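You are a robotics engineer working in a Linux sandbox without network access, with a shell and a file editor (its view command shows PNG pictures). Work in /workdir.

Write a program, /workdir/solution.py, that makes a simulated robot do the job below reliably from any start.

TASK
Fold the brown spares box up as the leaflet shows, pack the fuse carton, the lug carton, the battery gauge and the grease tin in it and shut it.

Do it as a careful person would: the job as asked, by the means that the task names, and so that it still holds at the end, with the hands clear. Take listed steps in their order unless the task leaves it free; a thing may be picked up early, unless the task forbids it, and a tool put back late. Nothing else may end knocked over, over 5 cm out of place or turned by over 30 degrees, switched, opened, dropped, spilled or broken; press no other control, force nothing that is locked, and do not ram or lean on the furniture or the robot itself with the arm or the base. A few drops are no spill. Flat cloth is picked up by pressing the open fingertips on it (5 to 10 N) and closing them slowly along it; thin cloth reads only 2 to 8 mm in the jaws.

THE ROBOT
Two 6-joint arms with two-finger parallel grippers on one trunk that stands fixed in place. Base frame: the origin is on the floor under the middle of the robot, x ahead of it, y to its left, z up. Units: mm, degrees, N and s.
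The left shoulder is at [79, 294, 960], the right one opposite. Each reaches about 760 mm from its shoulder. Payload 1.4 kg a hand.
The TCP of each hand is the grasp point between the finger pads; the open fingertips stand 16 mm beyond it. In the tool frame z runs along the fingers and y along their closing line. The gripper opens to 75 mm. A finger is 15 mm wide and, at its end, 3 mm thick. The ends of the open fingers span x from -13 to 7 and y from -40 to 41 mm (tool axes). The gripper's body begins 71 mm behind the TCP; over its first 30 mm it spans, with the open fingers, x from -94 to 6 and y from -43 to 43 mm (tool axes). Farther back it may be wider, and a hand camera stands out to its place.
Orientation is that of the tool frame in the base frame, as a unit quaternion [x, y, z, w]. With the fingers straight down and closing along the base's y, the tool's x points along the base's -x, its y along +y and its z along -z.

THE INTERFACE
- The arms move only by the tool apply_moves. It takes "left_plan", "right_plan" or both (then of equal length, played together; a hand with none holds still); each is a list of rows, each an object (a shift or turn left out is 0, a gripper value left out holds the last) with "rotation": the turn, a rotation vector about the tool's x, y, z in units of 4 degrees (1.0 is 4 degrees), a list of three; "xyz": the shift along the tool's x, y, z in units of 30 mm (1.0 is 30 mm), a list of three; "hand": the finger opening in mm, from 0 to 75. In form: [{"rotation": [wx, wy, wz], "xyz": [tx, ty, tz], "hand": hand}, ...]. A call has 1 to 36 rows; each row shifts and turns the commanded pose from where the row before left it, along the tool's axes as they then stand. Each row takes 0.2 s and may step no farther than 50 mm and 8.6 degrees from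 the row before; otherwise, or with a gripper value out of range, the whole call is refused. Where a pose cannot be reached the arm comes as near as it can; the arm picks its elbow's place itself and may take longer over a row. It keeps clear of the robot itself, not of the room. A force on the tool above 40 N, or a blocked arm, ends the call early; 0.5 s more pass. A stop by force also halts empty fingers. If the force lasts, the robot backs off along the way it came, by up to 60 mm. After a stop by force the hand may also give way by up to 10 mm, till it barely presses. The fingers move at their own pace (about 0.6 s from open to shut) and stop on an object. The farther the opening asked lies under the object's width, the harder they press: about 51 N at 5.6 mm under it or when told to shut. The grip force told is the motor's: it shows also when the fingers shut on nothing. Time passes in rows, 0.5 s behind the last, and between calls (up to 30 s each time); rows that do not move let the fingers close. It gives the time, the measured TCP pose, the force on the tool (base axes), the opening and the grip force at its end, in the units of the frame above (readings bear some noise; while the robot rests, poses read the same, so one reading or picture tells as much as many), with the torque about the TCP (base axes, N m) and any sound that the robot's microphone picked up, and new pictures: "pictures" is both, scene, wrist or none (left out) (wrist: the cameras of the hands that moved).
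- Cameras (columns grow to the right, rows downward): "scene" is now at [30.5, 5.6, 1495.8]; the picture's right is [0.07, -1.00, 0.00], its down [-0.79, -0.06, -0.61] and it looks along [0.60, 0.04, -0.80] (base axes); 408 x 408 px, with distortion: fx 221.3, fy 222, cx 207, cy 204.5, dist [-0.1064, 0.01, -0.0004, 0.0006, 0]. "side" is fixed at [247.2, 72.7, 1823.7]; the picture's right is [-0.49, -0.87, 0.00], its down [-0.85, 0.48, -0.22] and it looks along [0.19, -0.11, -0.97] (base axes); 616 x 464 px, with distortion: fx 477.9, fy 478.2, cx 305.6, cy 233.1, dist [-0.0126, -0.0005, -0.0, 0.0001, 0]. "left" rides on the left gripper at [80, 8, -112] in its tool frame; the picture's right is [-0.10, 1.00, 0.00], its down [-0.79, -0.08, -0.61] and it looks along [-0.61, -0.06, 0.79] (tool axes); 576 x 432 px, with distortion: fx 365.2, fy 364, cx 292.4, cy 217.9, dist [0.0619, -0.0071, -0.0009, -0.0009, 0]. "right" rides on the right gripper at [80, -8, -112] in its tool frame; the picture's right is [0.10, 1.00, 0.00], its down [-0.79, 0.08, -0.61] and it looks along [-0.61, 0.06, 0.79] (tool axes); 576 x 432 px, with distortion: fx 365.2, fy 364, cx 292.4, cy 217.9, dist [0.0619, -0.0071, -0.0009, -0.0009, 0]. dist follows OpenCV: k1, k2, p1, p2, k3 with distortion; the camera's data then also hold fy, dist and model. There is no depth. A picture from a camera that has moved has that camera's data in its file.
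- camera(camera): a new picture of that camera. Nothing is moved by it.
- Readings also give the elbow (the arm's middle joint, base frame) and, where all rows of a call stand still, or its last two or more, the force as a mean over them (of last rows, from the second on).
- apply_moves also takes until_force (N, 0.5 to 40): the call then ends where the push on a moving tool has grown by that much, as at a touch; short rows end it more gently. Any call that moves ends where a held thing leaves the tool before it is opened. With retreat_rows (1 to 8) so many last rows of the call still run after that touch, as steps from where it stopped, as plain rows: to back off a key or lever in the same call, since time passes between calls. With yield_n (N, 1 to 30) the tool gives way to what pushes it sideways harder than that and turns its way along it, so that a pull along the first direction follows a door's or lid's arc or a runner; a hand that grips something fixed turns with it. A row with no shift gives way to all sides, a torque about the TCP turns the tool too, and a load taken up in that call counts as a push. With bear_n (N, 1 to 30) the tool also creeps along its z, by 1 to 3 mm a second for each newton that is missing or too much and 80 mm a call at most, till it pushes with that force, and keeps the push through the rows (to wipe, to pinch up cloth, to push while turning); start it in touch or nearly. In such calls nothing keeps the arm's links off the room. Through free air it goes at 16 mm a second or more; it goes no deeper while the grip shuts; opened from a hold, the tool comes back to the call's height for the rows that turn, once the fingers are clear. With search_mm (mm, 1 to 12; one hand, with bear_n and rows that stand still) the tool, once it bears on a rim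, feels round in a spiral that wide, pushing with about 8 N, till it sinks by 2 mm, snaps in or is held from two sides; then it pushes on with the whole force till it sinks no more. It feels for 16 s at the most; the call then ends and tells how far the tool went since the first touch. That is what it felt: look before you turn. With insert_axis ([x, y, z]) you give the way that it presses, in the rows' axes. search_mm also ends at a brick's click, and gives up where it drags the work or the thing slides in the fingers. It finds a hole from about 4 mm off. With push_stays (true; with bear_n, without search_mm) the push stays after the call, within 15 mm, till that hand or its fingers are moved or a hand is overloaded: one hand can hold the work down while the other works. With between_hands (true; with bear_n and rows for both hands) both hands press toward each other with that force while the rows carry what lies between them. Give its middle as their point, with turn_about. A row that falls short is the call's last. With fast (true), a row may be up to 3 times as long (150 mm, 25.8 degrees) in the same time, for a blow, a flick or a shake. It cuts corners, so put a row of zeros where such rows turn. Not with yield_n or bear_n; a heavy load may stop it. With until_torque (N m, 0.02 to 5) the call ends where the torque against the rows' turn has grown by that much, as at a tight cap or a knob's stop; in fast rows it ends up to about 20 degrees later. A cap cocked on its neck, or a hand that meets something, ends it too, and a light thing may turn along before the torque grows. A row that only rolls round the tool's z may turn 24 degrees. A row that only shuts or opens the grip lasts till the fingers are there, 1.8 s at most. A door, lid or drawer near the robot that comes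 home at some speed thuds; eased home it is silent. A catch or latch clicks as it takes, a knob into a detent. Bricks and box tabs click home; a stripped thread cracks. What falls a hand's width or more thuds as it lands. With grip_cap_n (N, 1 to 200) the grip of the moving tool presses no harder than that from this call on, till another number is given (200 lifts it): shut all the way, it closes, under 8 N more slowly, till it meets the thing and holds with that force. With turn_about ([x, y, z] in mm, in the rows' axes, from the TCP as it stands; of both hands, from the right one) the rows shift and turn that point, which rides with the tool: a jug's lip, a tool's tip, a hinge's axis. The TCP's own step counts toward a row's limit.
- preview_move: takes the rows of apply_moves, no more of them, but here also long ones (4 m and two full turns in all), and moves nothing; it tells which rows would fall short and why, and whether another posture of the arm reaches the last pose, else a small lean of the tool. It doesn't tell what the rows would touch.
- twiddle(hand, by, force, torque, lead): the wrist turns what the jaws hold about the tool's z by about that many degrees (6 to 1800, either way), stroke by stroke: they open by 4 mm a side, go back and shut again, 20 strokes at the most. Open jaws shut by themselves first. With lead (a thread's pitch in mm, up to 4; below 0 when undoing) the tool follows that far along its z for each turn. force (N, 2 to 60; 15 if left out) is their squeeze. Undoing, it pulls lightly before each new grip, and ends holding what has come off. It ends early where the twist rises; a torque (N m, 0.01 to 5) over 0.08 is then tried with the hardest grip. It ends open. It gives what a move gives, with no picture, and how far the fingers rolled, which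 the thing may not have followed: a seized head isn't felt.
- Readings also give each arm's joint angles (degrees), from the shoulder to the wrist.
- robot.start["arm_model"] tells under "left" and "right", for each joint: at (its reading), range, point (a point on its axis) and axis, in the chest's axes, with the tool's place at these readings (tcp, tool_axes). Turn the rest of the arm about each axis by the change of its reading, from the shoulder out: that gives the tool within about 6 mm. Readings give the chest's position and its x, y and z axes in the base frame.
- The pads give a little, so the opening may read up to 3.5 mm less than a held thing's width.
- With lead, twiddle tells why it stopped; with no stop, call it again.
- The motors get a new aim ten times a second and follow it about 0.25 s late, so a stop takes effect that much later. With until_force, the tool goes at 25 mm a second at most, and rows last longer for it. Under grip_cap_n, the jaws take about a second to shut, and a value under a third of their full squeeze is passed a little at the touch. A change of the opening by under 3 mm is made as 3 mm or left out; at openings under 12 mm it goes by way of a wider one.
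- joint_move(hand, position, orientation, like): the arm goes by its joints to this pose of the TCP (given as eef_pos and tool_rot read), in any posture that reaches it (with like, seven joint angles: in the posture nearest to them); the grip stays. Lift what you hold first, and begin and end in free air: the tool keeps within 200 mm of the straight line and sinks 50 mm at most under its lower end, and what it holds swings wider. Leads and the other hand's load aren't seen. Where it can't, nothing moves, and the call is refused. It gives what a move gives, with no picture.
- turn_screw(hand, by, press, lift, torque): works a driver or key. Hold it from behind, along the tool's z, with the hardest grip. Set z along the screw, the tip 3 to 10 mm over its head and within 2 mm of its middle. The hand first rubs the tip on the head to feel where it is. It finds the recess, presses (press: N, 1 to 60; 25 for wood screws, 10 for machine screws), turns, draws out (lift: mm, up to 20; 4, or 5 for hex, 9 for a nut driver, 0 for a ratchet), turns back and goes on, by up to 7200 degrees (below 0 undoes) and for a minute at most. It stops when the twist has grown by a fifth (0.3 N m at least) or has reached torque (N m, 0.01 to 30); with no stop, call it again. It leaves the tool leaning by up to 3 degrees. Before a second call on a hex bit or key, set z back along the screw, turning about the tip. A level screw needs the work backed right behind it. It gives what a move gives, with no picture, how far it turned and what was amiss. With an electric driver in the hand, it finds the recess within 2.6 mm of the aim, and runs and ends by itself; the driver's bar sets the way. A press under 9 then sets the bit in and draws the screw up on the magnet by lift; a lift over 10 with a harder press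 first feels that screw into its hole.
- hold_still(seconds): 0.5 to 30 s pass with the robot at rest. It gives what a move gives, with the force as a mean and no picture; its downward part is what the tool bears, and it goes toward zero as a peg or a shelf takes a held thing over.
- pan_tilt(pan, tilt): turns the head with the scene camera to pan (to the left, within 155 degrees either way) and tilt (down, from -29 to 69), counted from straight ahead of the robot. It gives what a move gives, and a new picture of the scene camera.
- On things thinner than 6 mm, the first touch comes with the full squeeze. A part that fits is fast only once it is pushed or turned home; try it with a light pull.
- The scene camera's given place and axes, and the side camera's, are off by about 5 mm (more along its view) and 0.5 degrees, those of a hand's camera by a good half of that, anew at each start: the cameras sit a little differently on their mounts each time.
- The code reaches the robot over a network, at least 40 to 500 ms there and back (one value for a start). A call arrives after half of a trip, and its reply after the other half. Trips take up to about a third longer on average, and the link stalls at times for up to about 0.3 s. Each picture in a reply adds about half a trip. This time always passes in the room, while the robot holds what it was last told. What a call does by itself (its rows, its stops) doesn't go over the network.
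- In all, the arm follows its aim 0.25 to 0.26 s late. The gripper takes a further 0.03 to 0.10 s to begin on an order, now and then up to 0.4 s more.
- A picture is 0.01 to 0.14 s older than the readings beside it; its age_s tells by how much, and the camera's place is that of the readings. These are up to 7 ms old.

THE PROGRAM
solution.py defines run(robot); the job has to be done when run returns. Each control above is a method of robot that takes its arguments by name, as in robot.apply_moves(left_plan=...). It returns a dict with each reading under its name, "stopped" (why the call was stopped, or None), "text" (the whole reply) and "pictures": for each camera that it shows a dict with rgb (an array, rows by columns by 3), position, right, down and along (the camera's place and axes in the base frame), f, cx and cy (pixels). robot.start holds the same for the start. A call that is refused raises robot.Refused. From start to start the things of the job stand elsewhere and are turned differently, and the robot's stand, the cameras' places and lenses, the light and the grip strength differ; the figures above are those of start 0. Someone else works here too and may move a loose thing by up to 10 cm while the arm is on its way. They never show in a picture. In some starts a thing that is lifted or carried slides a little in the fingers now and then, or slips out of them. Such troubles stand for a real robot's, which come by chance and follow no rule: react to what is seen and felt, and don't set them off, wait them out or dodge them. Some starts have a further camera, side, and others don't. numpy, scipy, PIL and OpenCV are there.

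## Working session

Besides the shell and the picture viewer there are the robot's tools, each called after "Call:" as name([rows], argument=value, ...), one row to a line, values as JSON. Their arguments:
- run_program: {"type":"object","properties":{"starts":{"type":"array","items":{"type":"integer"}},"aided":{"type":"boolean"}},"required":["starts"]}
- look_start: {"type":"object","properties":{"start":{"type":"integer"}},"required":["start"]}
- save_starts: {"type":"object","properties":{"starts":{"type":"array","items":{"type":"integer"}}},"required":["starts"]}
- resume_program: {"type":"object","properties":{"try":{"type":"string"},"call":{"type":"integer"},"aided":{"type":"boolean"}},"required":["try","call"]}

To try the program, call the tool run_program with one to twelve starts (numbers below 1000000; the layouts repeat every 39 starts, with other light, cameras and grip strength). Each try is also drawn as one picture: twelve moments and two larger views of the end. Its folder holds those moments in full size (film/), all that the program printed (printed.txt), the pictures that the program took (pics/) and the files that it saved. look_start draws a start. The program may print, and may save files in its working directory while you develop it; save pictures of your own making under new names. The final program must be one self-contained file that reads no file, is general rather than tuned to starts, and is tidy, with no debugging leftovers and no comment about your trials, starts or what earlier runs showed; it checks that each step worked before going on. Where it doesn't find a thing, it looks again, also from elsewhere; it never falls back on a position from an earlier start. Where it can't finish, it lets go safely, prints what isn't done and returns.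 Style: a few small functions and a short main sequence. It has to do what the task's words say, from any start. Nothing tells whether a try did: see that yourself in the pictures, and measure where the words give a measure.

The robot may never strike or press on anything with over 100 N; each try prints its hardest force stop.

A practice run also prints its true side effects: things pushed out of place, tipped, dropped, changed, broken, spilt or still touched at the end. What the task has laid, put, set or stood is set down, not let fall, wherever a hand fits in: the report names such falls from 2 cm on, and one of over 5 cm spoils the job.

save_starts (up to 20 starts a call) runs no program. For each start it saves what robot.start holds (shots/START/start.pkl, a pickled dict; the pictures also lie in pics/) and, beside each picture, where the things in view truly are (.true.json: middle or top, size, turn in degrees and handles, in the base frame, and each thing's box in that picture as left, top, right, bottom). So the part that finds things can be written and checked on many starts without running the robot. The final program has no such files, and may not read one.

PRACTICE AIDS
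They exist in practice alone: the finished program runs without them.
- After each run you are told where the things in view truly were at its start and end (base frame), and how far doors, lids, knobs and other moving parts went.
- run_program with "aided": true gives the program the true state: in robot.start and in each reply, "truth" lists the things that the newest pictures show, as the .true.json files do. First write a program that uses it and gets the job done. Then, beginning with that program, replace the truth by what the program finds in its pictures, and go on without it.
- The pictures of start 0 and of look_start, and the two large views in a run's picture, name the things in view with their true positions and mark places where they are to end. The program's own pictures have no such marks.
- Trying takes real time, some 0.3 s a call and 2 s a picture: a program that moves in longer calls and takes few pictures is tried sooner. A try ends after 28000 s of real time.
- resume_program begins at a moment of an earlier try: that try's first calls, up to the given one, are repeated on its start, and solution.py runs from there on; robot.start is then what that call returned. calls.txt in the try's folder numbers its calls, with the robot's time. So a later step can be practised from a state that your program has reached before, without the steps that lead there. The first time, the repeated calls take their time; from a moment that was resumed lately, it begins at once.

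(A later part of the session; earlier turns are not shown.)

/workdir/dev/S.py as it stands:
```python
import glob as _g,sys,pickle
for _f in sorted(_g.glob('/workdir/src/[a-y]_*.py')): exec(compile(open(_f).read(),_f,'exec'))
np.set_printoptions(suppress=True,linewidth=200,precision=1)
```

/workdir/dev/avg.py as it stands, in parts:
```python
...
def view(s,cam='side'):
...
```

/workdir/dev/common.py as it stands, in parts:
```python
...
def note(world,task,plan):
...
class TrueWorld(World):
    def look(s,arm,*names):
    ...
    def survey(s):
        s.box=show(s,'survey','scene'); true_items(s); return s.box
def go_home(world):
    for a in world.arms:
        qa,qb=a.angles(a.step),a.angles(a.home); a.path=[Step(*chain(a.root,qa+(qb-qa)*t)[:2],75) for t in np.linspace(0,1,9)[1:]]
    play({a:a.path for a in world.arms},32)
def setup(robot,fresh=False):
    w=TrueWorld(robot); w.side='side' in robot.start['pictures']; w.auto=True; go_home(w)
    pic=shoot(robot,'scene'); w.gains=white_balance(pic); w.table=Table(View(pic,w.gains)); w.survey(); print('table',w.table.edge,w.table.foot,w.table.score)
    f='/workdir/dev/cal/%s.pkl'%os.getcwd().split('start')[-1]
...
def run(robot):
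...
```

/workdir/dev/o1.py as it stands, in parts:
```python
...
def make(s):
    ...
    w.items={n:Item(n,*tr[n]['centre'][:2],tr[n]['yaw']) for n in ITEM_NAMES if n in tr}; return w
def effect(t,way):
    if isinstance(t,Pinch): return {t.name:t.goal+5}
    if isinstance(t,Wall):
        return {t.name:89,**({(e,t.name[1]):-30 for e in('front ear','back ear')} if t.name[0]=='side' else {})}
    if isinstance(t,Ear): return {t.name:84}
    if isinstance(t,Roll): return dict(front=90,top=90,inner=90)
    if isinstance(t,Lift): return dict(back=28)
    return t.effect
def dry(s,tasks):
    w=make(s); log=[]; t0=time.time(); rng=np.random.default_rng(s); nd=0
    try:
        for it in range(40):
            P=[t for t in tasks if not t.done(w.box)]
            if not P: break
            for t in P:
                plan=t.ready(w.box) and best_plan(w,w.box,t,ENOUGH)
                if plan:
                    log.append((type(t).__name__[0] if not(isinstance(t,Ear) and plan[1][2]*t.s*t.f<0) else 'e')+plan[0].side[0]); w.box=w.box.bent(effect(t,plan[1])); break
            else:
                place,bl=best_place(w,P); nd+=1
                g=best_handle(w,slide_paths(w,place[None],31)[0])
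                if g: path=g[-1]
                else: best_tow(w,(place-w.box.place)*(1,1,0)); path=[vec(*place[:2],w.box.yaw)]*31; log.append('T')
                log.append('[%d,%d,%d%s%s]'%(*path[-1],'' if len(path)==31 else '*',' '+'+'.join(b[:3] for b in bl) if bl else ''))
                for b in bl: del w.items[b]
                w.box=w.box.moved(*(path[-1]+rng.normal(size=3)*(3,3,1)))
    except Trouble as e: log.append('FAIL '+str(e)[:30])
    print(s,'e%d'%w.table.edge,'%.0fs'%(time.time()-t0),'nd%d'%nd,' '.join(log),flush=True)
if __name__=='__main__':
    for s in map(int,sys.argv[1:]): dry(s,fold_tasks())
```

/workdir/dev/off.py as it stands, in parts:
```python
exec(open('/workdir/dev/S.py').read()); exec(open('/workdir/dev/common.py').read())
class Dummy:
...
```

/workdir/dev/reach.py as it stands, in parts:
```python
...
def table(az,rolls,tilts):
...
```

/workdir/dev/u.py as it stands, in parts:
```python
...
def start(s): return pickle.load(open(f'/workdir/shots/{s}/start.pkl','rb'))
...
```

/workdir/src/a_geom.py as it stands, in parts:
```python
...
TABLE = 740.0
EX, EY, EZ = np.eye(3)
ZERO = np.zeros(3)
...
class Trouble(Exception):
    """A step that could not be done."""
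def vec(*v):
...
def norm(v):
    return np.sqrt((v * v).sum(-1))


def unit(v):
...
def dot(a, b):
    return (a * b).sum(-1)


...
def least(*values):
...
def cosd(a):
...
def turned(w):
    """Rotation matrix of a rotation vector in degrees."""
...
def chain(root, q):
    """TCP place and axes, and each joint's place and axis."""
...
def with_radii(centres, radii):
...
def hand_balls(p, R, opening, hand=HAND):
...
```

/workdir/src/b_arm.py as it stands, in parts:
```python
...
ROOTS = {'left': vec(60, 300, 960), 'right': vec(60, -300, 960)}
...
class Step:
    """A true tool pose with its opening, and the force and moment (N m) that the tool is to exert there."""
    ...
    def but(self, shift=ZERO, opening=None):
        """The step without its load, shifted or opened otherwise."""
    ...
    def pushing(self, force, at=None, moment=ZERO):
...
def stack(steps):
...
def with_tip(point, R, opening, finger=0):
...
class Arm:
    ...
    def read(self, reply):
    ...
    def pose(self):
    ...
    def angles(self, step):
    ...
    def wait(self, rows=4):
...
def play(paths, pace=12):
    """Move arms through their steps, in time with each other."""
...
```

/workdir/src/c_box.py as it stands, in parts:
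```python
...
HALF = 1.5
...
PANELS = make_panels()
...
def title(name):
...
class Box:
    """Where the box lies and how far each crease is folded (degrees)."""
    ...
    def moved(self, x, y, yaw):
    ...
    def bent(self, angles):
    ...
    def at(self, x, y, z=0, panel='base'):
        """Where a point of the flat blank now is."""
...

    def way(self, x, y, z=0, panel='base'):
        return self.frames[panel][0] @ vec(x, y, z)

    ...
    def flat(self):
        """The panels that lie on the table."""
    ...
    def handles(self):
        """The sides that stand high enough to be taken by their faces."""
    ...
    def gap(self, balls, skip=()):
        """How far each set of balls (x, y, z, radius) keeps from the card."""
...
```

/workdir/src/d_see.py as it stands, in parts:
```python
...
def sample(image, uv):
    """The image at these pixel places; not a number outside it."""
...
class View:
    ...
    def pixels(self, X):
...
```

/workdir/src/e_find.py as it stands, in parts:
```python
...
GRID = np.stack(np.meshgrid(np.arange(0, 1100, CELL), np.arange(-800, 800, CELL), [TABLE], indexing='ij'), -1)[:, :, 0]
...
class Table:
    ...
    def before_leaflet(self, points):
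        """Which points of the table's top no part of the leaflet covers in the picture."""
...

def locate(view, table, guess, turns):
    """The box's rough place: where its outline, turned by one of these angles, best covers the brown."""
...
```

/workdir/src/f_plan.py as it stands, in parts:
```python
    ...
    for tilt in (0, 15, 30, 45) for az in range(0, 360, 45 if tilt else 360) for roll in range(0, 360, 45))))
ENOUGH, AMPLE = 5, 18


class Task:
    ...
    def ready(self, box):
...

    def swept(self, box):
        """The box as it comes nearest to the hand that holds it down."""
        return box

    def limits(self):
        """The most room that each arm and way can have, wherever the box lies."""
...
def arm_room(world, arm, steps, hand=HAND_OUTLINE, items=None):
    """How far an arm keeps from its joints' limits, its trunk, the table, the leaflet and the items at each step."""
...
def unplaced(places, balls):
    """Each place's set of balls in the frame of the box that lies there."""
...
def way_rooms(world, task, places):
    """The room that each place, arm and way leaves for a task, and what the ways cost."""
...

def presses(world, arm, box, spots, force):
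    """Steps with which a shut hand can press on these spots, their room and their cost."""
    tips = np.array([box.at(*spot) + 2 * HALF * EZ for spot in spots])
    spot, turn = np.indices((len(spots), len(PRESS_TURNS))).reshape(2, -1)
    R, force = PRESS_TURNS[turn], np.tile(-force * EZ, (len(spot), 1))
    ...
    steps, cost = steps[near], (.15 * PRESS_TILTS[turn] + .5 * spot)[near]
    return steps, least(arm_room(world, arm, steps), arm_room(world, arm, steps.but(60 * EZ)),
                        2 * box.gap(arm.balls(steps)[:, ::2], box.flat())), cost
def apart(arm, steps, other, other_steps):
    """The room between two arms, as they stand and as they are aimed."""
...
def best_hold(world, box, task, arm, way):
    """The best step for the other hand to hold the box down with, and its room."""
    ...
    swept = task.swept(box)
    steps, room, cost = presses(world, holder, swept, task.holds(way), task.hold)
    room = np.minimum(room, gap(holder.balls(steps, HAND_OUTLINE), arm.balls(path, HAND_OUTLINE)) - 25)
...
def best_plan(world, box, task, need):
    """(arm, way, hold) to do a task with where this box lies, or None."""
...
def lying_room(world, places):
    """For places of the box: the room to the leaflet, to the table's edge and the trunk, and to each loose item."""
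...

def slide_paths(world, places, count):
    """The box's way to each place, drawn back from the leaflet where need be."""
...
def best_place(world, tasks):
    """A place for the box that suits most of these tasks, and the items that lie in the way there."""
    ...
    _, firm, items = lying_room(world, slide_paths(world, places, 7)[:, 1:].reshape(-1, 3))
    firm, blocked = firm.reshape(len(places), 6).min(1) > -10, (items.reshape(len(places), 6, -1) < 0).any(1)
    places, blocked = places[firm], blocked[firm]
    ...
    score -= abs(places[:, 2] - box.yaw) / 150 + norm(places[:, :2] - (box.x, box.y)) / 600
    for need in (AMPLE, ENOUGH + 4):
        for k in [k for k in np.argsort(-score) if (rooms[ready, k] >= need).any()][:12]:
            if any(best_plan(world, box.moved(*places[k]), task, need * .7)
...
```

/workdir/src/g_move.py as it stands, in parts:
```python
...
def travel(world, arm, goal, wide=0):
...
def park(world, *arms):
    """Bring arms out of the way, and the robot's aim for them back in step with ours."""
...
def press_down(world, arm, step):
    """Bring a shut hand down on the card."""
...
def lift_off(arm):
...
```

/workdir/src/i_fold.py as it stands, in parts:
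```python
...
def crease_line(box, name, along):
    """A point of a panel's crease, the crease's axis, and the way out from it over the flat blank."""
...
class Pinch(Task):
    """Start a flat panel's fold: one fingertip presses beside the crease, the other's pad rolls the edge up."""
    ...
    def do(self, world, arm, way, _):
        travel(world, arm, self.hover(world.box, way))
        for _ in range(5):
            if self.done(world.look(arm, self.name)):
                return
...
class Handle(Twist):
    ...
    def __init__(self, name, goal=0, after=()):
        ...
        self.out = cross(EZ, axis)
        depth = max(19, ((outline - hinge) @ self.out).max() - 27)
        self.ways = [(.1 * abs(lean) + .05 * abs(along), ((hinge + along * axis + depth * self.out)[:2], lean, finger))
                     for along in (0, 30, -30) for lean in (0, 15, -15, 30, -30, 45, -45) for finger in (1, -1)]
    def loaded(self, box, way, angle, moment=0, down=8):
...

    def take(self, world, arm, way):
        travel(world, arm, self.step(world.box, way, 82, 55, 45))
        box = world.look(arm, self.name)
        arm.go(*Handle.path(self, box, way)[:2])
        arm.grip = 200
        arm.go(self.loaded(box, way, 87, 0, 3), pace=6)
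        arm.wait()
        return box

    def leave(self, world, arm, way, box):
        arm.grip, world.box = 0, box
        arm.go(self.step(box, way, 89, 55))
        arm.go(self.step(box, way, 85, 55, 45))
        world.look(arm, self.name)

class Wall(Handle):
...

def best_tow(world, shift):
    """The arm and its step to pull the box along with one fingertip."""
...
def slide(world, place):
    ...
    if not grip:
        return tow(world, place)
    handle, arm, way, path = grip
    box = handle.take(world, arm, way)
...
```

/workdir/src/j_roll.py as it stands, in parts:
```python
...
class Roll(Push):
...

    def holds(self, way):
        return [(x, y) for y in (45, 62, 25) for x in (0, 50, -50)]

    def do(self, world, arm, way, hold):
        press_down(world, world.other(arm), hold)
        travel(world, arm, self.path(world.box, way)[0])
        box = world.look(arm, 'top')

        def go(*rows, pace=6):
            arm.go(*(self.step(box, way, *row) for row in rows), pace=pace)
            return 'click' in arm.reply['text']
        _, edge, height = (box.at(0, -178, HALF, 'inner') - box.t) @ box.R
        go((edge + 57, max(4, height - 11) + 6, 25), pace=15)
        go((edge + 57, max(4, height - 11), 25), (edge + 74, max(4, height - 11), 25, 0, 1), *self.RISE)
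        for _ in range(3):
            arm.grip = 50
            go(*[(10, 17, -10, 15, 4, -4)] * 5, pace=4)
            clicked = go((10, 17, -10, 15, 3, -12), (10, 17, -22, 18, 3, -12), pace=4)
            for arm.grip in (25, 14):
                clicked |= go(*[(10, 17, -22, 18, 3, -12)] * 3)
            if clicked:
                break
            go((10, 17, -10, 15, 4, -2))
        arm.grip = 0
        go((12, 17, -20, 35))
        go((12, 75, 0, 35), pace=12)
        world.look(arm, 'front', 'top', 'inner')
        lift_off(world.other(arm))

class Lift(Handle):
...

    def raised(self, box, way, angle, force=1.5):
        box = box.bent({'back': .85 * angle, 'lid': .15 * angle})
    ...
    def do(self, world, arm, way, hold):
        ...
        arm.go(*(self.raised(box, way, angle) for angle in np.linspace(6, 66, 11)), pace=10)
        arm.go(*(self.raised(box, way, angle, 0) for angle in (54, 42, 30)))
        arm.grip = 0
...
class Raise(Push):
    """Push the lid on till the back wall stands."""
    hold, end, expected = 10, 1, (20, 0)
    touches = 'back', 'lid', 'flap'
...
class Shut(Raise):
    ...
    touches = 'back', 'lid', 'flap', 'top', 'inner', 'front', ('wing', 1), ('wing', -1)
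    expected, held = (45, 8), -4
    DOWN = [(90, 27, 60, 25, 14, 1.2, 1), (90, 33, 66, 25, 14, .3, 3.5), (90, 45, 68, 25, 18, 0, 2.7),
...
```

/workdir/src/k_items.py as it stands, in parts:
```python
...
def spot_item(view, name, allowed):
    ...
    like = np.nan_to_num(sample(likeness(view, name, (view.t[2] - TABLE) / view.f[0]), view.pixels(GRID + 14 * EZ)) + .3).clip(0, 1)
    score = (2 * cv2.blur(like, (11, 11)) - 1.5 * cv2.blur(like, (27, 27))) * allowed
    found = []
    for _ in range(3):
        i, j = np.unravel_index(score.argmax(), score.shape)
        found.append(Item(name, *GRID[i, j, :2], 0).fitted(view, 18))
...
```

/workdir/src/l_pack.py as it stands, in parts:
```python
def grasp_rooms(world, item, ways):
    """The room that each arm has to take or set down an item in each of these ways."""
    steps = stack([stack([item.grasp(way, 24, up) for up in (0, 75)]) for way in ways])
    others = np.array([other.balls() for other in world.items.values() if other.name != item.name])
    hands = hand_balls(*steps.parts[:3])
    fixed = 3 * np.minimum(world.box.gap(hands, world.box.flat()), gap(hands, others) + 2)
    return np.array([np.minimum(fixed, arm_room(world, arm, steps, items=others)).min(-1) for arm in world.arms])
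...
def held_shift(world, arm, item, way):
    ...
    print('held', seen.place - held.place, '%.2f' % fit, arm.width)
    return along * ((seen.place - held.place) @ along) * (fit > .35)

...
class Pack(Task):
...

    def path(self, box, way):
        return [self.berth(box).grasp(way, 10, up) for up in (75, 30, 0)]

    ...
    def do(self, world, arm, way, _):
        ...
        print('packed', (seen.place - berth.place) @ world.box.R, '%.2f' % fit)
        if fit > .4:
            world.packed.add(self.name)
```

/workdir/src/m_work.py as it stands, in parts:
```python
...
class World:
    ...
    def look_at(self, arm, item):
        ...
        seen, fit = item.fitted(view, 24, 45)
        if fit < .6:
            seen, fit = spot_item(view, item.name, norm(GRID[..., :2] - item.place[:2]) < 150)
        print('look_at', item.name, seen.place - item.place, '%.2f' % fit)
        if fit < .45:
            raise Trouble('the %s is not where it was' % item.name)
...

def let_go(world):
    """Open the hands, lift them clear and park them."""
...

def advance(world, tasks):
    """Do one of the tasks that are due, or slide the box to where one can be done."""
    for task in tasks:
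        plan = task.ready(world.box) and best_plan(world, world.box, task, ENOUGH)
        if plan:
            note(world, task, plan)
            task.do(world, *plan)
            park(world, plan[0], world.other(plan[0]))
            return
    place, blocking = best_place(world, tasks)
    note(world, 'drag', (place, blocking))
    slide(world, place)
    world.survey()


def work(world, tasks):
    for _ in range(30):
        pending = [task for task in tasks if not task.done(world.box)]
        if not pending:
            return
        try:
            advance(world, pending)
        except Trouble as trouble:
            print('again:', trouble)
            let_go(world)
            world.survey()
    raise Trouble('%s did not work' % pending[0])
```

View /tmp/m.png

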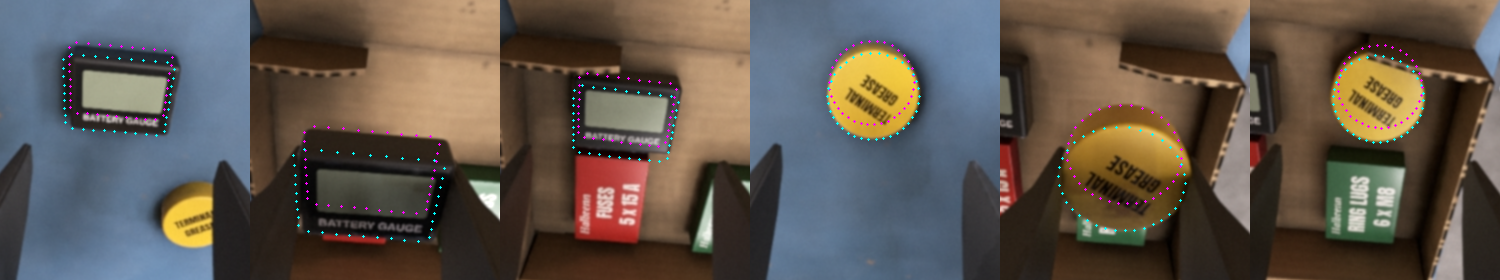

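```bash
cd /workdir && python3 - <<'E'
def sub(p,a,b):
    s=open(p).read(); assert a in s,(p,a); open(p,'w').write(s.replace(a,b))
def cut(p,a,b,new):
    s=open(p).read(); i=s.index(a); j=s.index(b,i) if b else len(s); open(p,'w').write(s[:i]+new+s[j:])
sub('src/k_items.py',"    score = (2 * cv2.blur(like","    like = cv2.morphologyEx(like, cv2.MORPH_CLOSE, np.ones((7, 7)))\n    score = (2 * cv2.blur(like")
sub('src/k_items.py',"for _ in range(3):\n        i, j","for _ in range(5):\n        i, j")
sub('src/m_work.py',"if fit < .6:","if fit < .7:"); sub('src/m_work.py',"if fit < .45:","if fit < .55:")
sub('src/l_pack.py',"(fit > .35)","(fit > .42)"); sub('src/l_pack.py',"if fit > .4:","if fit > .42:")
cut('src/f_plan.py',"def presses","    spot, turn",'''def presses(world, arm, box, tips, force, items=None):
    """Steps with which a shut hand can press on these points, their room and their cost."""
''')
sub('src/f_plan.py',"len(spots)","len(tips)")
sub('src/f_plan.py',"least(arm_room(world, arm, steps), arm_room(world, arm, steps.but(60 * EZ)),","least(*(arm_room(world, arm, steps.but(up * EZ), items=items) for up in (0, 60)),")
sub('src/f_plan.py',"presses(world, holder, swept, task.holds(way), task.hold)","presses(world, holder, swept, box.spots(task.holds(way)), task.hold)")
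sub('src/f_plan.py',"least(*(arm_room(world, arm, steps.but(up * EZ), items=items) for up in (0, 60)),","least(arm_room(world, arm, steps, items=items), arm_room(world, arm, steps.but(60 * EZ), items=items),")
sub('src/c_box.py',"    def way(self",'''    def spots(self, places):
        """Points on top of the base, or of what lies on it."""
        return np.array([self.at(*place) + 2 * HALF * EZ for place in places])

    def way(self''')
cut('src/i_fold.py',"def best_tow","def slide",'''def best_tow(world, tips, shift, items=None):
    """The arm and its step to pull a thing along with a fingertip on one of these points."""
    found = []
    for arm in world.arms:
        steps, room, cost = presses(world, arm, world.box, tips, 7, items)
        room = least(room, *(arm_room(world, arm, steps.but(shift + up * EZ), items=items) for up in (0, 60)))
        found += [(room[k] - cost[k], arm, steps[k]) for k in np.argsort(cost - room)[:1] if room[k] > ENOUGH]
    if not found:
        raise Trouble('the hands find nothing to take hold of')
    return max(found, key=lambda option: option[0])[1:]


def tow(world, tips, shift, items=None):
    arm, step = best_tow(world, tips, shift, items)
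    press_down(world, arm, step)
    arm.go(*(step.but(part * shift).pushing(step.force + 3.3 * unit(shift)) for part in (.1, 1)), pace=8)
    lift_off(arm)
    park(world, arm)


''')
sub('src/i_fold.py',"        return tow(world, place)\n","        tow(world, world.box.spots([(0, 45), (30, 45), (-30, 45)]), (place - world.box.place) * (1, 1, 0))\n        world.box = world.box.moved(*place[:2], world.box.yaw)\n        return\n")
cut('src/i_fold.py',"    def take(self","    def leave",'''    def take(self, world, arm, way):
        travel(world, arm, self.step(world.box, way, 82, 55, 45))
        box = world.look(arm, self.name)
        rest, out = box.angles[self.name], crease_line(box, self.name, 0)[2]
        shift = out * max(0, self.width * cosd(rest) - 21) - EZ * np.interp(rest, (35, 60), (7, 0))
        arm.go(*(step.but(shift) for step in Handle.path(self, box, way)[:2]))
        arm.grip = 200
        arm.go(self.loaded(box, way, 87, 0, 3), pace=6)
        arm.wait()
        if arm.width < .8:
            raise Trouble('the fingers missed the ' + title(self.name))
        return box

''')
sub('src/i_fold.py',"        depth = max(19, ((outline - hinge) @ self.out).max() - 27)\n","        self.width = ((outline - hinge) @ self.out).max()\n        depth = max(19, self.width - 27)\n")
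cut('src/j_roll.py',"    def raised(","    def path(self, box, way):\n        return super().path(box, way)[::2]",'''    def raised(self, box, way, angle, force=1.5, flap=60, moment=0):
        box = box.bent({'back': .85 * angle, 'lid': .15 * angle})
        return self.step(box, way, flap, 3).pushing(force * box.way(0, 0, 1, 'lid'), moment=moment * box.way(1, 0))

''')
sub('src/j_roll.py',"        arm.go(*(self.raised(box, way, angle, 0) for angle in (54, 42, 30)))","""        if box.angles['flap'] > 56:
            arm.go(self.raised(box, way, 64, 2.3, 22, -.22), pace=6)
        arm.go(*(self.raised(box, way, angle, 0, 52) for angle in (54, 42, 30)))""")
cut('src/j_roll.py',"    def holds(self, way):\n        return [(x, -20, 19)",None,'''    def holds(self, way):
        return [(x, -20, 19) for x in (-32, 32, -48, 48)]

    def do(self, world, arm, way, hold):
        box, holder, rear = self.push(world, arm, way, hold), world.other(arm), way[1]
        steps = self.path(box, way)[-len(self.DOWN):]
        arm.go(*steps[:2], pace=6)
        holder.go(holder.step.but(), pace=4)
        holder.go(holder.step.but(-55 * holder.step.R[:, 2]))
        world.box = self.swept(box)
        park(world, holder)
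        arm.go(*steps[2:], pace=6)
        tip = arm.pose().tip(rear)

        def press(R, opening, force):
            arm.go(with_tip(tip, R, opening, rear).pushing(force, tip), pace=4)
            return arm.pose().tip(rear)
        for opening in np.arange(arm.step.opening, 40, -3.2):
            reached = press(arm.step.R, opening, box.way(0, 2, -10))
            print('tuck', opening, (reached - box.t) @ box.R, arm.width)
            if reached[2] < TABLE + 63:
                break
        tip, rolled = reached, self.step(box, way, 0, 0, 15).R
        press(rolled, opening, -9 * EZ)
        press(rolled, 0, -9 * EZ)
        lift_off(arm)
        world.box = box.bent({'back': 88, 'lid': 92, 'flap': 87})
''')
open('src/l_pack.py','a').write('''

def best_aside(world, item, places):
    """The arm, its ways and a free spot for an item, within easy reach and clear of the box at these places."""
    ways = [(turn, tilt) for turn in item.turns() for tilt in (0, 15, -15, 30, -30, 45, -45)]
    rooms = grasp_rooms(world, item, ways)
    i, k = np.unravel_index((rooms - [.3 * abs(tilt) for _, tilt in ways]).argmax(), rooms.shape)
    arm, ways = world.arms[i], [(turn, ways[k][1]) for turn in item.turns(item.width(ways[k][0]))]
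    spots = GRID[::8, ::8][world.free[::8, ::8]]
    clear = world.box.moved(0, 0, 0).gap(unplaced(places, with_radii(spots, 45)[None])[:, :, None]).min(0)
    merit = np.minimum(clear, 150) + .3 * abs(spots[:, 1]) - abs(norm((spots - arm.root)[:, :2]) - 380)
    for spot in spots[np.argsort(-merit)[:12]] if rooms[i, k] > ENOUGH else ():
        for yaw in range(0, 180, 30):
            there = Item(item.name, *spot[:2], yaw)
            room = grasp_rooms(world, there, ways)[i]
            if room.max() > AMPLE:
                return arm, ways, there, ways[room.argmax()]


def set_aside(world, name, places):
    """Move an item to where it is easy to take and out of the box's way; one out of reach is drawn nearer first."""
    item = world.items[name]
    plan = best_aside(world, item, places)
    if not plan:
        top, root = vec(item.x, item.y, TABLE + item.size[2]), ROOTS['left' if item.y > 0 else 'right']
        return tow(world, top[None], 90 * unit((root - top) * (1, 1, 0)), other_items(world, item))
    arm, ways, there, way = plan
    pick(world, arm, name, ways)
    travel(world, arm, there.grasp(way, 0, 75), 25)
    set_down(arm, there, way, ZERO)
    park(world, arm)


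def all_tasks(world):
    turns = (120, .15), (135, .2), (148, .3), (155, 1)
    lifts = [Pinch(('side', s), 48, 43) for s in (1, -1)]
    sides = [Wall(lift.name, 84, [lift], turns) for lift in lifts]
    ears = [Ear((name, s), 76, sides) for name in ('front ear', 'back ear') for s in (1, -1)]
    top = Pinch('top', 53.3, 12, ears[:2], 32, 11)
    front = Roll(ears[:2] + [top])
    starts = [Pinch(name, 39.2, 35, [front], shift=15) for name in (('wing', 1), ('wing', -1), 'flap')]
    wings = [Wall(start.name, 82, [start], turns) for start in starts[:2]]
    lift = Lift(ears + starts + wings)
    back = Raise([lift])
    packs = [Pack(world, name, [back]) for name in ITEMS]
    return lifts + sides + ears + [top, front] + starts + wings + [lift, back] + packs + [Shut(packs)]
''')
sub('src/l_pack.py',"def grasp_rooms",'''def other_items(world, item):
    return np.array([other.balls() for other in world.items.values() if other.name != item.name])


def grasp_rooms''')
sub('src/l_pack.py',"""    others = np.array([other.balls() for other in world.items.values() if other.name != item.name])
    hands = hand_balls(*steps.parts[:3])
""","    others, hands = other_items(world, item), hand_balls(*steps.parts[:3])\n")
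sub('src/e_find.py',"def locate(",'''def free_cells(view, table):
    """The cells with nothing but bare table for a hand's width round them."""
    bare = (sample(view.brown, view.pixels(GRID)) < -.035) & table.before_leaflet(GRID)
    return cv2.blur(bare.astype(np.float32), (31, 31), borderType=cv2.BORDER_CONSTANT) > .985


def locate(''')
cut('src/m_work.py',"def advance","def work",'''def advance(world, tasks):
    """Do one of the tasks that are due, or move a thing so that one can be done."""
    due = [task for task in tasks if task.ready(world.box)]
    for task in due:
        plan = best_plan(world, world.box, task, ENOUGH)
        if plan:
            note(world, task, plan)
            task.do(world, *plan)
            return park(world, plan[0], world.other(plan[0]))
    place, awkward = vec(*world.box.place), [task.name for task in due if np.max(task.limits()) < AMPLE]
    if not awkward:
        place, awkward = best_place(world, tasks)
    note(world, 'drag', (place, awkward))
    if awkward:
        set_aside(world, awkward[0], slide_paths(world, place[None], 7)[0])
    else:
        slide(world, place)


''')
cut('src/m_work.py',"def work",None,'''def work(world, tasks):
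    for _ in range(70):
        world.survey()
        pending = [task for task in tasks if not task.done(world.box)]
        if not pending:
            return
        try:
            advance(world, pending)
        except Trouble as trouble:
            print('again:', trouble)
            let_go(world)
    raise Trouble('%s did not work' % pending[0])
''')
sub('src/m_work.py',"def let_go",'''def go_home(world):
    """From the start's posture, straight to where the arms are parked."""
    paths = {arm: np.linspace(arm.angles(arm.step), arm.angles(arm.home), 9)[1:] for arm in world.arms}
    play({arm: [Step(*chain(arm.root, q)[:2], 75) for q in path] for arm, path in paths.items()}, 32)


def let_go''')
cut('dev/common.py',"def go_home","def setup","")
cut('dev/o1.py',"def effect",None,'''def effect(t,way):
    if isinstance(t,Pinch): return {t.name:t.goal+5}
    if isinstance(t,Wall):
        return {t.name:89,**({(e,t.name[1]):-30 for e in('front ear','back ear')} if t.name[0]=='side' else {})}
    if isinstance(t,Ear): return {t.name:84}
    if isinstance(t,Roll): return dict(front=90,top=81,inner=98)
    if isinstance(t,Lift): return dict(back=19,flap=46)
    if isinstance(t,Shut): return dict(back=88,lid=92,flap=87)
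    if isinstance(t,Raise): return dict(back=40,lid=7)
    t.world.packed.add(t.name); del t.world.items[t.name]; return {}
def free(w):
    g=GRID.reshape(-1,3); ok=(w.box.gap(with_radii(g,60)[:,None])>0)&(gap(with_radii(g,50)[:,None],w.item_balls())>0)&(abs(g[:,1])<560)&(g[:,0]>w.table.edge+62)&w.table.before_leaflet(g+60*EX)
    w.free=ok.reshape(GRID.shape[:2])
def dry(s):
    w=make(s); log=[]; t0=time.time(); rng=np.random.default_rng(s); nd=0; tasks=all_tasks(w)
    try:
        for it in range(60):
            P=[t for t in tasks if not t.done(w.box)]
            if not P: break
            for t in P:
                plan=t.ready(w.box) and best_plan(w,w.box,t,ENOUGH)
                if plan:
                    log.append({Raise:'U',Pack:'K'}.get(type(t),type(t).__name__[0]) if not(isinstance(t,Ear) and plan[1][2]*t.s*t.f<0) else 'e'); w.box=w.box.bent(effect(t,plan[1])); break
            else:
                place,bl=vec(*w.box.place),[t.name for t in P if t.ready(w.box) and np.max(t.limits())<AMPLE]
                if not bl: place,bl=best_place(w,P)
                if bl:
                    free(w); item=w.items[bl[0]]; p=best_aside(w,item,slide_paths(w,place[None],7)[0])
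                    if p: w.items[bl[0]]=p[2]; log.append('(%s %d,%d)'%(bl[0][:3],p[2].x,p[2].y))
                    else:
                        top,root=vec(item.x,item.y,TABLE+item.size[2]),ROOTS['left' if item.y>0 else 'right']; sh=90*unit((root-top)*(1,1,0)); log.append('(TOW %s %d,%d)'%(bl[0][:3],item.x,item.y))
                        best_tow(w,top[None],sh,other_items(w,item)); w.items[bl[0]]=Item(bl[0],*(item.place+sh))
                    continue
                nd+=1; g=best_handle(w,slide_paths(w,place[None],31)[0])
                if g: path=g[-1]
                else: best_tow(w,w.box.spots([(0,45),(30,45),(-30,45)]),(place-w.box.place)*(1,1,0)); path=[vec(*place[:2],w.box.yaw)]*31; log.append('T')
                log.append('[%d,%d,%d%s]'%(*path[-1],'' if len(path)==31 else '*') if V else '.' if len(path)==31 else '*')
                w.box=w.box.moved(*(path[-1]+rng.normal(size=3)*(3,3,1)))
        else: log.append('LOOP')
    except Trouble as e: log.append(' FAIL '+str(e)[:30])
    print(s,'e%d'%w.table.edge,'%.0fs'%(time.time()-t0),'nd%d'%nd,''.join(log),flush=True)
V=len(sys.argv)<5
if __name__=='__main__':
    for s in map(int,sys.argv[1:]): dry(s)
''')
E
cd dev; (timeout 550 python3 o1.py $(seq 0 2 38) > /tmp/a.txt 2>&1 &) ; timeout 550 python3 o1.py $(seq 1 2 37) > /tmp/b.txt 2>&1; sleep 15; cat /tmp/a.txt /tmp/b.txt | sort -n | cut -c1-220
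```

```text
0 e274 34s nd5 T.PW.P.WE.eEePRPPW.PWL FAIL there is no place on the table
1 e198 24s nd4 P.PW(fus 352,544).WE.eePRPPPW.EWL FAIL there is no place on the table
2 e266 35s nd4 PW.PWeE*E.ePRPPPW*WL FAIL there is no place on the table
3 e198 28s nd8 P.PW.W.e.e(bat 352,-544)(gre 416,-448).EEPRPPPW*W.L.UKKKKS
4 e314 65s nd10 (lug 384,544)(bat 384,-512)T.PW*.P.WeE.eEPRP.PW*P.WL..UKKKKS
5 e230 47s nd5 PW.P.WEE.eePRPPPW.W.LUKKKKS
6 e194 61s nd6 PW.PWee.E.EPRP.PPW*.WL FAIL there is no place on the table
7 e226 25s nd3 PPW.WE.eEePRPPW.PWL FAIL there is no place on the table
8 e238 37s nd3 T.PPWWE.eEePRPPPW.W FAIL there is no place on the table
9 e274 29s nd6 T.PW*P.We.EEPRPW.EPPWLUKKK.KS
10 e282 32s nd4 PW*PWEE.EePRP.PPW.WL FAIL there is no place on the table
11 e230 78s nd5 PPW(gre 352,544)*Wee.EPRPPPW.E*W.L FAIL there is no place on the table
12 e234 37s nd5 T.PW.PWee.EEPRPPPW.WL. FAIL there is no place on the table
13 e210 43s nd5 PPW.WE.e(gre 352,-544).e.EPRPPPW.WL FAIL there is no place on the table
14 e190 20s nd3 PW.PWEE.eePRPPPW.WL FAIL there is no place on the table
15 e326 81s nd10 PW*(TOW fus 394,507)(fus 416,544).PWe.EE.ePRPPW.P*.W*.LUK(bat 416,-448)K.K FAIL there is no place on the table
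16 e290 40s nd4 (fus 384,512)T.PW*PWe.EEPRPPW.EPWL FAIL there is no place on the table
17 e370 33s nd7 T.PW.PWE.eEPRP*PW.EPW*LUKKK(lug 448,416)K.S
18 e278 56s nd8 T.PW*.PWe.eE.EPRPPW.P*.WL FAIL there is no place on the table
19 e222 59s nd9 T.PW.P(lug 352,544)*.WeE.e.EPRPPPW.W.L. FAIL there is no place on the table
20 e322 57s nd6 T.PW.P.WEE.eePRPPW*.PWL FAIL there is no place on the table
21 e230 55s nd5 PP.WWE.eE.EPRPPP.W.W FAIL there is no place on the table
22 e274 64s nd6 (bat 384,512)T.PW.P.WEE.eePRPPW.PW*L FAIL there is no place on the table
23 e202 43s nd6 PPW.WE.eePRPPPW.E.WL.UKKK.KS
```

```bash
cd /workdir/dev; pkill -f o1.py; cat > o5.py <<'E'
__name__='x'; exec(open('o1.py').read())
w=make(0); A={n:90 for n in PANELS if n not in('base',)}; A.update(back=19,lid=0,flap=46,top=81,inner=98); w.box=Box(400,20,180,A); w.items={}
R=Raise([]); pl=np.array(list(itertools.product((340,380,420,460,500),(-150,-50,50,150),range(0,360,15))),float)
r=way_rooms(w,R,pl)[0].max((1,2)); g=np.max([way_rooms(w,Handle(n),pl)[0] for n in w.box.handles()],axis=(0,2,3)); ly=np.minimum(*lying_room(w,pl)[:2])
for k in np.argsort(-r)[:40]:
    b=w.box.moved(*pl[k]); rooms,c=way_rooms(w,R,pl[k][None]); i,j=np.unravel_index((rooms[0]-c).argmax(),rooms[0].shape); print(pl[k].astype(int),'%d g%d l%d h%d'%(r[k],g[k],ly[k],best_hold(w,b,R,w.arms[i],R.ways[j][1])[1]),end=' | ')
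print((r>9).sum(),len(pl))
E
python3 o5.py
```

```text
[340 -50 180] 30 g30 l11 h-1 | [340 -50 195] 30 g30 l11 h0 | [340  50   0] 30 g30 l11 h-1 | [340 -50 345] 30 g30 l11 h0 | [500 -50 150] 30 g30 l44 h8 | [500 -50 165] 30 g30 l50 h10 | [340  50 195] 30 g30 l11 h0 | [340  50 180] 30 g30 l11 h3 | [500 -50 180] 30 g30 l63 h3 | [500  50  30] 30 g30 l37 h8 | [500  50 180] 30 g30 l53 h11 | [500  50 165] 30 g30 l39 h10 | [500  50 150] 30 g30 l34 h8 | [500  50   0] 30 g30 l53 h3 | [500  50  15] 30 g30 l49 h10 | [ 500 -150  165] 30 g30 l60 h-2 | [340 150 195] 30 g30 l11 h8 | [500 -50  30] 30 g30 l48 h8 | [340  50 345] 30 g30 l11 h0 | [340 150 180] 30 g30 l11 h15 | [460 150 165] 30 g30 l69 h10 | [460 150 180] 30 g30 l82 h15 | [460 150  15] 30 g30 l79 h1 | [340 150 210] 30 g30 l11 h-1 | [500 -50  15] 30 g30 l60 h10 | [ 500 -150  150] 30 g30 l55 h-7 | [500 -50   0] 30 g30 l63 h11 | [340 150   0] 30 g30 l11 h-2 | [380  50  15] 30 g30 l45 h10 | [380  50 165] 30 g30 l45 h10 | [420 150  15] 30 g30 l85 h-1 | [420 150 165] 30 g30 l85 h10 | [ 460 -150  165] 30 g30 l100 h1 | [460 -50  30] 30 g30 l78 h8 | [460 -50  15] 30 g30 l100 h10 | [460 -50   0] 30 g30 l103 h9 | [380 -50 180] 30 g30 l51 h-1 | [380 -50 195] 30 g30 l51 h0 | [380 -50 345] 30 g30 l51 h0 | [380 -50 165] 30 g30 l45 h10 | 118 480
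```

```bash
cd /workdir/dev; cat >> o5.py <<'E'
print()
for p in ((380,-50,180),(420,50,180),(460,-50,165)):
    b=w.box.moved(*p); rooms,c=way_rooms(w,R,vec(*p)[None]); i,j=np.unravel_index((rooms[0]-c).argmax(),rooms[0].shape); arm,way=w.arms[i],R.ways[j][1]; h=w.other(arm); path=stack(R.path(b,way)); sw=R.swept(b)
    S=[(x,y) for y in (0,-20,20,40) for x in (0,40,-40)]; steps,room,cost=presses(w,h,sw,b.spots(S),10); ap=apart(h,steps,arm,path); g=2*sw.gap(h.balls(steps),b.flat()); g2=2*b.gap(h.balls(steps),b.flat()); ar=arm_room(w,h,steps); tot=least(room,ap,g)
    print(p,arm.side,way)
    for k in np.argsort(-tot)[:5]: print('  ',((steps[k].tip()-b.t)@b.R).round(),steps[k].R[:,2]@b.R,steps[k].R[:,0]@b.R,'room %d apart %d swept %d box %d arm %d'%(room[k],ap[k],g[k],g2[k],ar[k]))
E
python3 o5.py | tail -n +2
```

```text
(380, -50, 180) right (0, -1, 0)
   [ 40. -20.   3.] [ 0.   0.5 -0.9] [ 1. -0.  0.] room 1 apart 55 swept -1 box -1 arm 30
   [  0. -20.   3.] [ 0.   0.5 -0.9] [ 1. -0.  0.] room 1 apart 61 swept -1 box -1 arm 30
   [-40. -20.   3.] [ 0.   0.5 -0.9] [ 1. -0.  0.] room 1 apart 72 swept -2 box -2 arm 30
   [  0. -20.   3.] [-0.4  0.4 -0.9] [ 0.9  0.1 -0.3] room 1 apart 30 swept -2 box 15 arm 30
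   [ 40. -20.   3.] [-0.4  0.4 -0.9] [ 0.9  0.1 -0.3] room 0 apart 37 swept -5 box 15 arm 26
(420, 50, 180) right (0, -1, 0)
   [  0. -20.   3.] [-0.4  0.4 -0.9] [ 0.9  0.1 -0.3] room 11 apart 37 swept 7 box 15 arm 30
   [ 40. -20.   3.] [-0.4  0.4 -0.9] [ 0.9  0.1 -0.3] room 9 apart 40 swept 5 box 15 arm 30
   [40. -0.  3.] [-0.4  0.4 -0.9] [0.7 0.7 0. ] room 1 apart 53 swept 0 box 0 arm 30
   [ 40. -20.   3.] [ 0.   0.5 -0.9] [ 1. -0.  0.] room 1 apart 61 swept -1 box -1 arm 30
   [  0. -20.   3.] [ 0.   0.5 -0.9] [ 1. -0.  0.] room 1 apart 61 swept -1 box -1 arm 30
(460, -50, 165) right (0, -1, 0)
   [40.  0.  3.] [-0.1  0.5 -0.9] [1.  0.3 0. ] room 13 apart 53 swept 10 box 10 arm 30
   [ -0. -20.   3.] [-0.1  0.5 -0.9] [ 0.9 -0.4 -0.3] room 7 apart 38 swept 6 box 6 arm 30
   [ 40. -20.   3.] [-0.1  0.5 -0.9] [ 0.9 -0.4 -0.3] room 6 apart 23 swept 6 box 6 arm 30
   [ -0. -20.   3.] [-0.4  0.2 -0.9] [ 0.9  0.4 -0.3] room 8 apart 34 swept 2 box 24 arm 30
   [ 40. -20.   3.] [-0.4  0.2 -0.9] [ 0.9  0.4 -0.3] room 7 apart 45 swept 1 box 24 arm 30
```

```bash
cd /workdir && python3 - <<'E'
def sub(p,a,b):
    s=open(p).read(); assert a in s,(p,a); open(p,'w').write(s.replace(a,b))
sub('src/j_roll.py',"""    def swept(self, box):
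        return box.bent({'back': 90, 'lid': 35})

    def holds(self, way):
        return [(x, y) for y in (0, -20, 20) for x in (0, 40, -40)]""","""    def swept(self, box):
        return box.bent({'back': 90, 'lid': self.farthest})

    def holds(self, way):
        return [(x, y) for y in (-10, 2, -22) for x in (0, 40, -40)]""")
sub('src/j_roll.py',"hold, end, expected = 10, 1, (20, 0)","hold, end, expected, farthest = 10, 1, (20, 0), 27")
sub('src/j_roll.py',"expected, held = (45, 8), -4","expected, farthest, held = (40, 7), 35, -4")
sub('src/j_roll.py',"[(x, -20, 19) for x in (-32, 32, -48, 48)]","[(x, y, 19) for y in (-20, -34) for x in (-32, 32, -48, 48)]")
sub('src/f_plan.py',"(rooms[ready, k] >= need).any()][:12]:","(rooms[ready, k] >= need).any()][:count]:")
sub('src/f_plan.py',"for need in (AMPLE, ENOUGH + 4):","for need, count in ((AMPLE, 25), (ENOUGH + 4, 80)):")
E
cat > dev/o6.py <<'E'
__name__='x'; exec(open('o1.py').read())
import cProfile,pstats
V=True; cProfile.run('dry(0)','/tmp/prof'); pstats.Stats('/tmp/prof').sort_stats('cumtime').print_stats(22)
E
cd dev; python3 o6.py | cut -c1-150 | grep -v '^$' | sed 's/.workdir.src.//'
```

```text
0 e274 36s nd6 T[336,50,-169]PW[436,150,-198]P[396,150,-197]WE[396,50,-183]eEePRPPW[336,50,-153]PWL[336,50,-184]UKKKKS
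Sat Dec 26 05:41:41 2026    /tmp/prof
         3054576 function calls (3051795 primitive calls) in 36.256 seconds
   Ordered by: cumulative time
   List reduced from 383 to 22 due to restriction <22>
   ncalls  tottime  percall  cumtime  percall filename:lineno(function)
        1    0.000    0.000   36.259   36.259 {built-in method builtins.exec}
        1    0.000    0.000   36.259   36.259 <string>:1(<module>)
        1    0.002    0.002   36.259   36.259 <string>:25(dry)
        6    0.057    0.010   34.321    5.720 f_plan.py:130(best_place)
      168    0.167    0.001   31.158    0.185 f_plan.py:48(way_rooms)
      964    0.132    0.000   12.296    0.013 f_plan.py:29(arm_room)
   128403    8.240    0.000    8.240    0.000 {method 'reduce' of 'numpy.ufunc' objects}
     4206    0.009    0.000    7.906    0.002 b_arm.py:72(angles)
     4208    2.647    0.001    7.898    0.002 a_geom.py:102(joints)
     1620    0.008    0.000    6.126    0.004 b_arm.py:84(balls)
      786    1.999    0.003    5.632    0.007 c_box.py:121(gap)
    78242    0.032    0.000    5.319    0.000 {method 'sum' of 'numpy.ndarray' objects}
     1092    0.029    0.000    5.124    0.005 b_arm.py:79(aims)
     3940    1.028    0.000    5.074    0.001 a_geom.py:90(chain)
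       57    0.003    0.000    4.601    0.081 f_plan.py:99(best_plan)
    29212    0.954    0.000    3.647    0.000 a_geom.py:33(dot)
     1436    1.619    0.001    3.515    0.002 a_geom.py:169(gap)
6133/4793    0.005    0.000    3.316    0.001 {built-in method builtins.any}
       42    0.001    0.000    3.309    0.079 f_plan.py:149(<genexpr>)
       64    0.005    0.000    3.302    0.052 f_plan.py:85(best_hold)
    47867    0.485    0.000    3.095    0.000 a_geom.py:25(norm)
```

```bash
cd /workdir && python3 - <<'E'
def sub(p,a,b):
    s=open(p).read(); assert a in s,(p,a); open(p,'w').write(s.replace(a,b))
sub('src/a_geom.py',"return np.sqrt((v * v).sum(-1))","return np.sqrt(dot(v, v))")
sub('src/a_geom.py',"return (a * b).sum(-1)","return np.einsum('...i,...i->...', a, b)")
E
cd dev; export OMP_NUM_THREADS=1 OPENBLAS_NUM_THREADS=1; (timeout 570 python3 o1.py $(seq 0 2 38) > /tmp/a.txt 2>&1 &) ; timeout 570 python3 o1.py $(seq 1 2 37) > /tmp/b.txt 2>&1; sleep 5; cat /tmp/a.txt /tmp/b.txt | sort -n | cut -c1-220
```

```text
0 e274 31s nd6 T.PW.P.WE.eEePRPPW.PWL.UKKKKS
1 e198 28s nd6 P.PW(fus 352,544).WE.eePRPPPW.EWL.UKKKK.S
2 e266 37s nd5 PW.PWeE*E.ePRPPPW*WL.UKKKKS
3 e198 21s nd7 P.PW.W.e.e(bat 352,-544)(gre 416,-448).EEPRPPPW*W.LUKKKKS
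4 e314 34s nd7 (lug 384,544)(bat 384,-512)T.PW*.P.WeeE.EPRPPW*P.WLUKKKKS
5 e230 43s nd5 PW.P.WEE.eePRPPPW.W.LUKKKKS
6 e194 43s nd6 PW.PWee.E.EPRP.PPW*.WLUKK(fus 352,544)K FAIL there is no place on the table
7 e226 21s nd4 PPW.WE.eEePRPPW.PWL.UKKKKS
8 e238 28s nd4 T.PPWWE.eEePRPPPW.WL.UKKK(bat 352,-544)KS
9 e274 25s nd6 T.PW*P.We.EEPRPW.EPPWLUKKK.KS
10 e282 25s nd5 PW*PWEE.EePRP.PPW.WL.UKKKKS
11 e230 51s nd5 PPW(gre 352,544)*Wee.EPRPPPW.E*W.LUKKKKS
12 e234 13s nd4 T.PW.PWee.EEPRPPPW.WLUKKKKS
13 e210 34s nd6 PPW.WE.e(gre 352,-544).e.EPRPPPW.WL.UKKKKS
14 e190 16s nd4 PW.PWEE.eePRPPPW.WL.UKKK(gre 352,-544)KS
15 e326 59s nd10 PW*(TOW fus 394,507)(fus 416,544).PWe.EE.ePRPPW.P*.W*.LUK.K(TOW bat 494,-172)(TOW bat 407,-197)(TOW bat 321,-222) FAIL the hands find nothing to take
16 e290 22s nd4 (fus 384,512)T.PW*PWe.EEPRPPW.EPWLUKKKKS
17 e370 27s nd7 T.PW.PWE.eEPRP*PW.EPW*LUKKK(lug 448,416)K.S
18 e278 47s nd9 T.PW*.PWe.eE.EPRPPW.P*.WL.UKKKKS
19 e222 32s nd8 T.PW.P(lug 352,544)*.WeE.e.EPRPPPW.W.LUKKKKS
20 e322 37s nd6 T.PW.P.WEE.eePRPPW*.PWLUKK(lug 416,448)K(bat 416,-448)KS
21 e230 54s nd7 PP.WWE.eE.EPRPPP.W.W.L.UKK(bat 352,-544)K(gre 352,-544)KS
22 e274 41s nd6 (bat 384,512)T.PW.P.WEE.eePRPPW.PW*LUKKKKS
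23 e202 33s nd6 PPW.WE.eePRPPPW.E.WL.UKKK.KS
24 e314 38s nd7 T.PW.P.WEe.E(bat 384,-512).ePRPPW.PW.LUKKKKS
25 e326 30s nd8 (fus 416,544)T.P.W.P.WeE.eEPRPPW.PW*LUKKK.(bat 416,-448)KS
26 e322 27s nd5 T.PW.PWe.eE.EPRPPW.PWLUKKK(bat 416,-448)KS
27 e322 32s nd6 (fus 416,512)T.PW.PWEE*E.EPRPPW*.PWLUKKK(lug 416,448)KS
28 e198 31s nd6 PW.P(lug 352,544).WEE.ee.PRPPPW.WL.UKKKKS
29 e274 35s nd7 T.PW.P.WEE.eePRPPW.P.W.LUKKK(TOW bat 593,-176)(TOW bat 505,-196)(TOW bat 417,-216) FAIL there is no place on the table
30 e226 31s nd5 PPWWE(bat 352,-544).Ee.ePRPPPW*W.L.UKKKKS
31 e278 39s nd5 T.PW(lug 352,544).PWEE.ePRPPW*.EPWLUKKKKS
32 e322 22s nd5 (gre 416,-544)T.PW.PWEE.eePRPPW*.PWLUKKKKS
34 e234 20s nd5 T.PPW.WE.eEePRPPPW*WL.UKKKKS
```

```bash
cd /workdir && python3 - <<'E'
def sub(p,a,b):
    s=open(p).read(); assert a in s,(p,a); open(p,'w').write(s.replace(a,b))
sub('src/f_plan.py',"(items.reshape(len(places), 6, -1) < 0).any(1)","(items.reshape(len(places), 6, -1) < SWEEP).any(1)")
sub('src/f_plan.py',"ENOUGH, AMPLE = 5, 18","ENOUGH, AMPLE = 5, 18\nSWEEP = vec(0, 0, 0, 0, 0, 45)[:, None]")
sub('src/l_pack.py',"""        top, root = vec(item.x, item.y, TABLE + item.size[2]), ROOTS['left' if item.y > 0 else 'right']
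        return tow(world, top[None], 90 * unit((root - top) * (1, 1, 0)), other_items(world, item))""","""        return tow(world, *drawing_near(world, item))""")
sub('src/l_pack.py',"def set_aside",'''def drawing_near(world, item):
    """Where to press on an item, the shift that brings it toward an arm and away from the box, and what is in the way."""
    top, root = vec(item.x, item.y, TABLE + item.size[2]), ROOTS['left' if item.y > world.box.y else 'right']
    shifts, others = 80 * turned(np.arange(0, 360, 20)[:, None] * EZ)[..., 0], other_items(world, item)
    ends = with_radii(top + shifts, 40)[:, None]
    merit = least(world.box.gap(ends), gap(ends, others) + 50, top[0] + shifts[:, 0] - world.table.edge, 110)
    return top[None], shifts[np.argmax(merit - norm(top + shifts - root).clip(480))], others


def set_aside''')
sub('dev/o1.py',"""top,root=vec(item.x,item.y,TABLE+item.size[2]),ROOTS['left' if item.y>0 else 'right']; sh=90*unit((root-top)*(1,1,0)); log""","top,sh,oth=drawing_near(w,item); log")
sub('dev/o1.py',"best_tow(w,top[None],sh,other_items(w,item))","best_tow(w,top,sh,oth)")
sub('dev/o1.py',"    print(s,'e%d'","    globals()['W']=w\n    print(s,'e%d'")
E
cat > dev/o6.py <<'E'
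__name__='x'; exec(open('o1.py').read())
V=True; dry(6); w=W; print(w.box.place,w.table.foot); R=Shut([])
pl=np.array(list(itertools.product(range(260,520,20),range(-200,251,50),range(0,360,15))),float)
r=way_rooms(w,R,pl)[0].max((1,2)); g=np.max([way_rooms(w,Handle(n),pl)[0] for n in w.box.handles()],axis=(0,2,3)); ly=np.minimum(*lying_room(w,pl)[:2])
for k in np.argsort(-r)[:30]:
    b=w.box.moved(*pl[k]); rooms,c=way_rooms(w,R,pl[k][None]); i,j=np.unravel_index((rooms[0]-c).argmax(),rooms[0].shape); print(pl[k].astype(int),'%d g%d l%d h%d'%(r[k],g[k],ly[k],best_hold(w,b,R,w.arms[i],R.ways[j][1])[1]),end=' | ')
print((r>9).sum(),len(pl))
E
cd dev; export OMP_NUM_THREADS=1 OPENBLAS_NUM_THREADS=1; (python3 o1.py 15 29 33 35 36 37 38 > /tmp/a.txt 2>&1 &) ; python3 o6.py; sleep 150; cat /tmp/a.txt
```

```text
6 e194 33s nd4 PW(gre 352,-544)[360,-50,-14]PWe[420,-100,13]EEPRPPPW[300,-100,-15]eWL[420,0,15]UKK(fus 352,544)K FAIL there is no place on the table
(np.float64(421.6538013953052), np.float64(0.5362130627115121), np.float64(14.014948876815955)) [637.6 -90.  740. ]
[500 250 150] 30 g30 l72 h-46 | [500 100  15] 30 g30 l3 h11 | [500 200  30] 30 g30 l19 h14 | [500 200  15] 30 g30 l6 h13 | [500 250 135] 30 g30 l72 h-99 | [360 100   0] 30 g30 l87 h12 | [360  50 345] 30 g30 l85 h14 | [500 100   0] 30 g30 l19 h13 | [360  50 195] 30 g30 l85 h14 | [500 150  30] 30 g30 l-2 h14 | [500 150  15] 30 g30 l5 h13 | [320 -50   0] 30 g30 l47 h10 | [ 420 -100  165] 30 g30 l81 h22 | [ 420 -100  180] 30 g30 l94 h12 | [ 320 -100  180] 30 g30 l47 h4 | [480 200  15] 30 g30 l26 h13 | [480 200  30] 30 g30 l20 h14 | [480 100  15] 30 g30 l23 h22 | [320  50   0] 30 g30 l47 h10 | [ 420 -200  150] 30 g30 l54 h14 | [ 420 -200  165] 30 g30 l78 h16 | [440   0 345] 30 g30 l63 h4 | [440  50   0] 30 g30 l78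 h13 | [440  50  15] 30 g30 l62 h22 | [440 100   0] 30 g30 l79 h12 | [440 -50 165] 30 g30 l62 h22 | [ 400 -100  165] 30 g30 l76 h19 | [340 -50 180] 30 g30 l67 h12 | [340 -50 195] 30 g30 l70 h12 | [340 -50 345] 30 g30 l70 h12 | 419 3120
```

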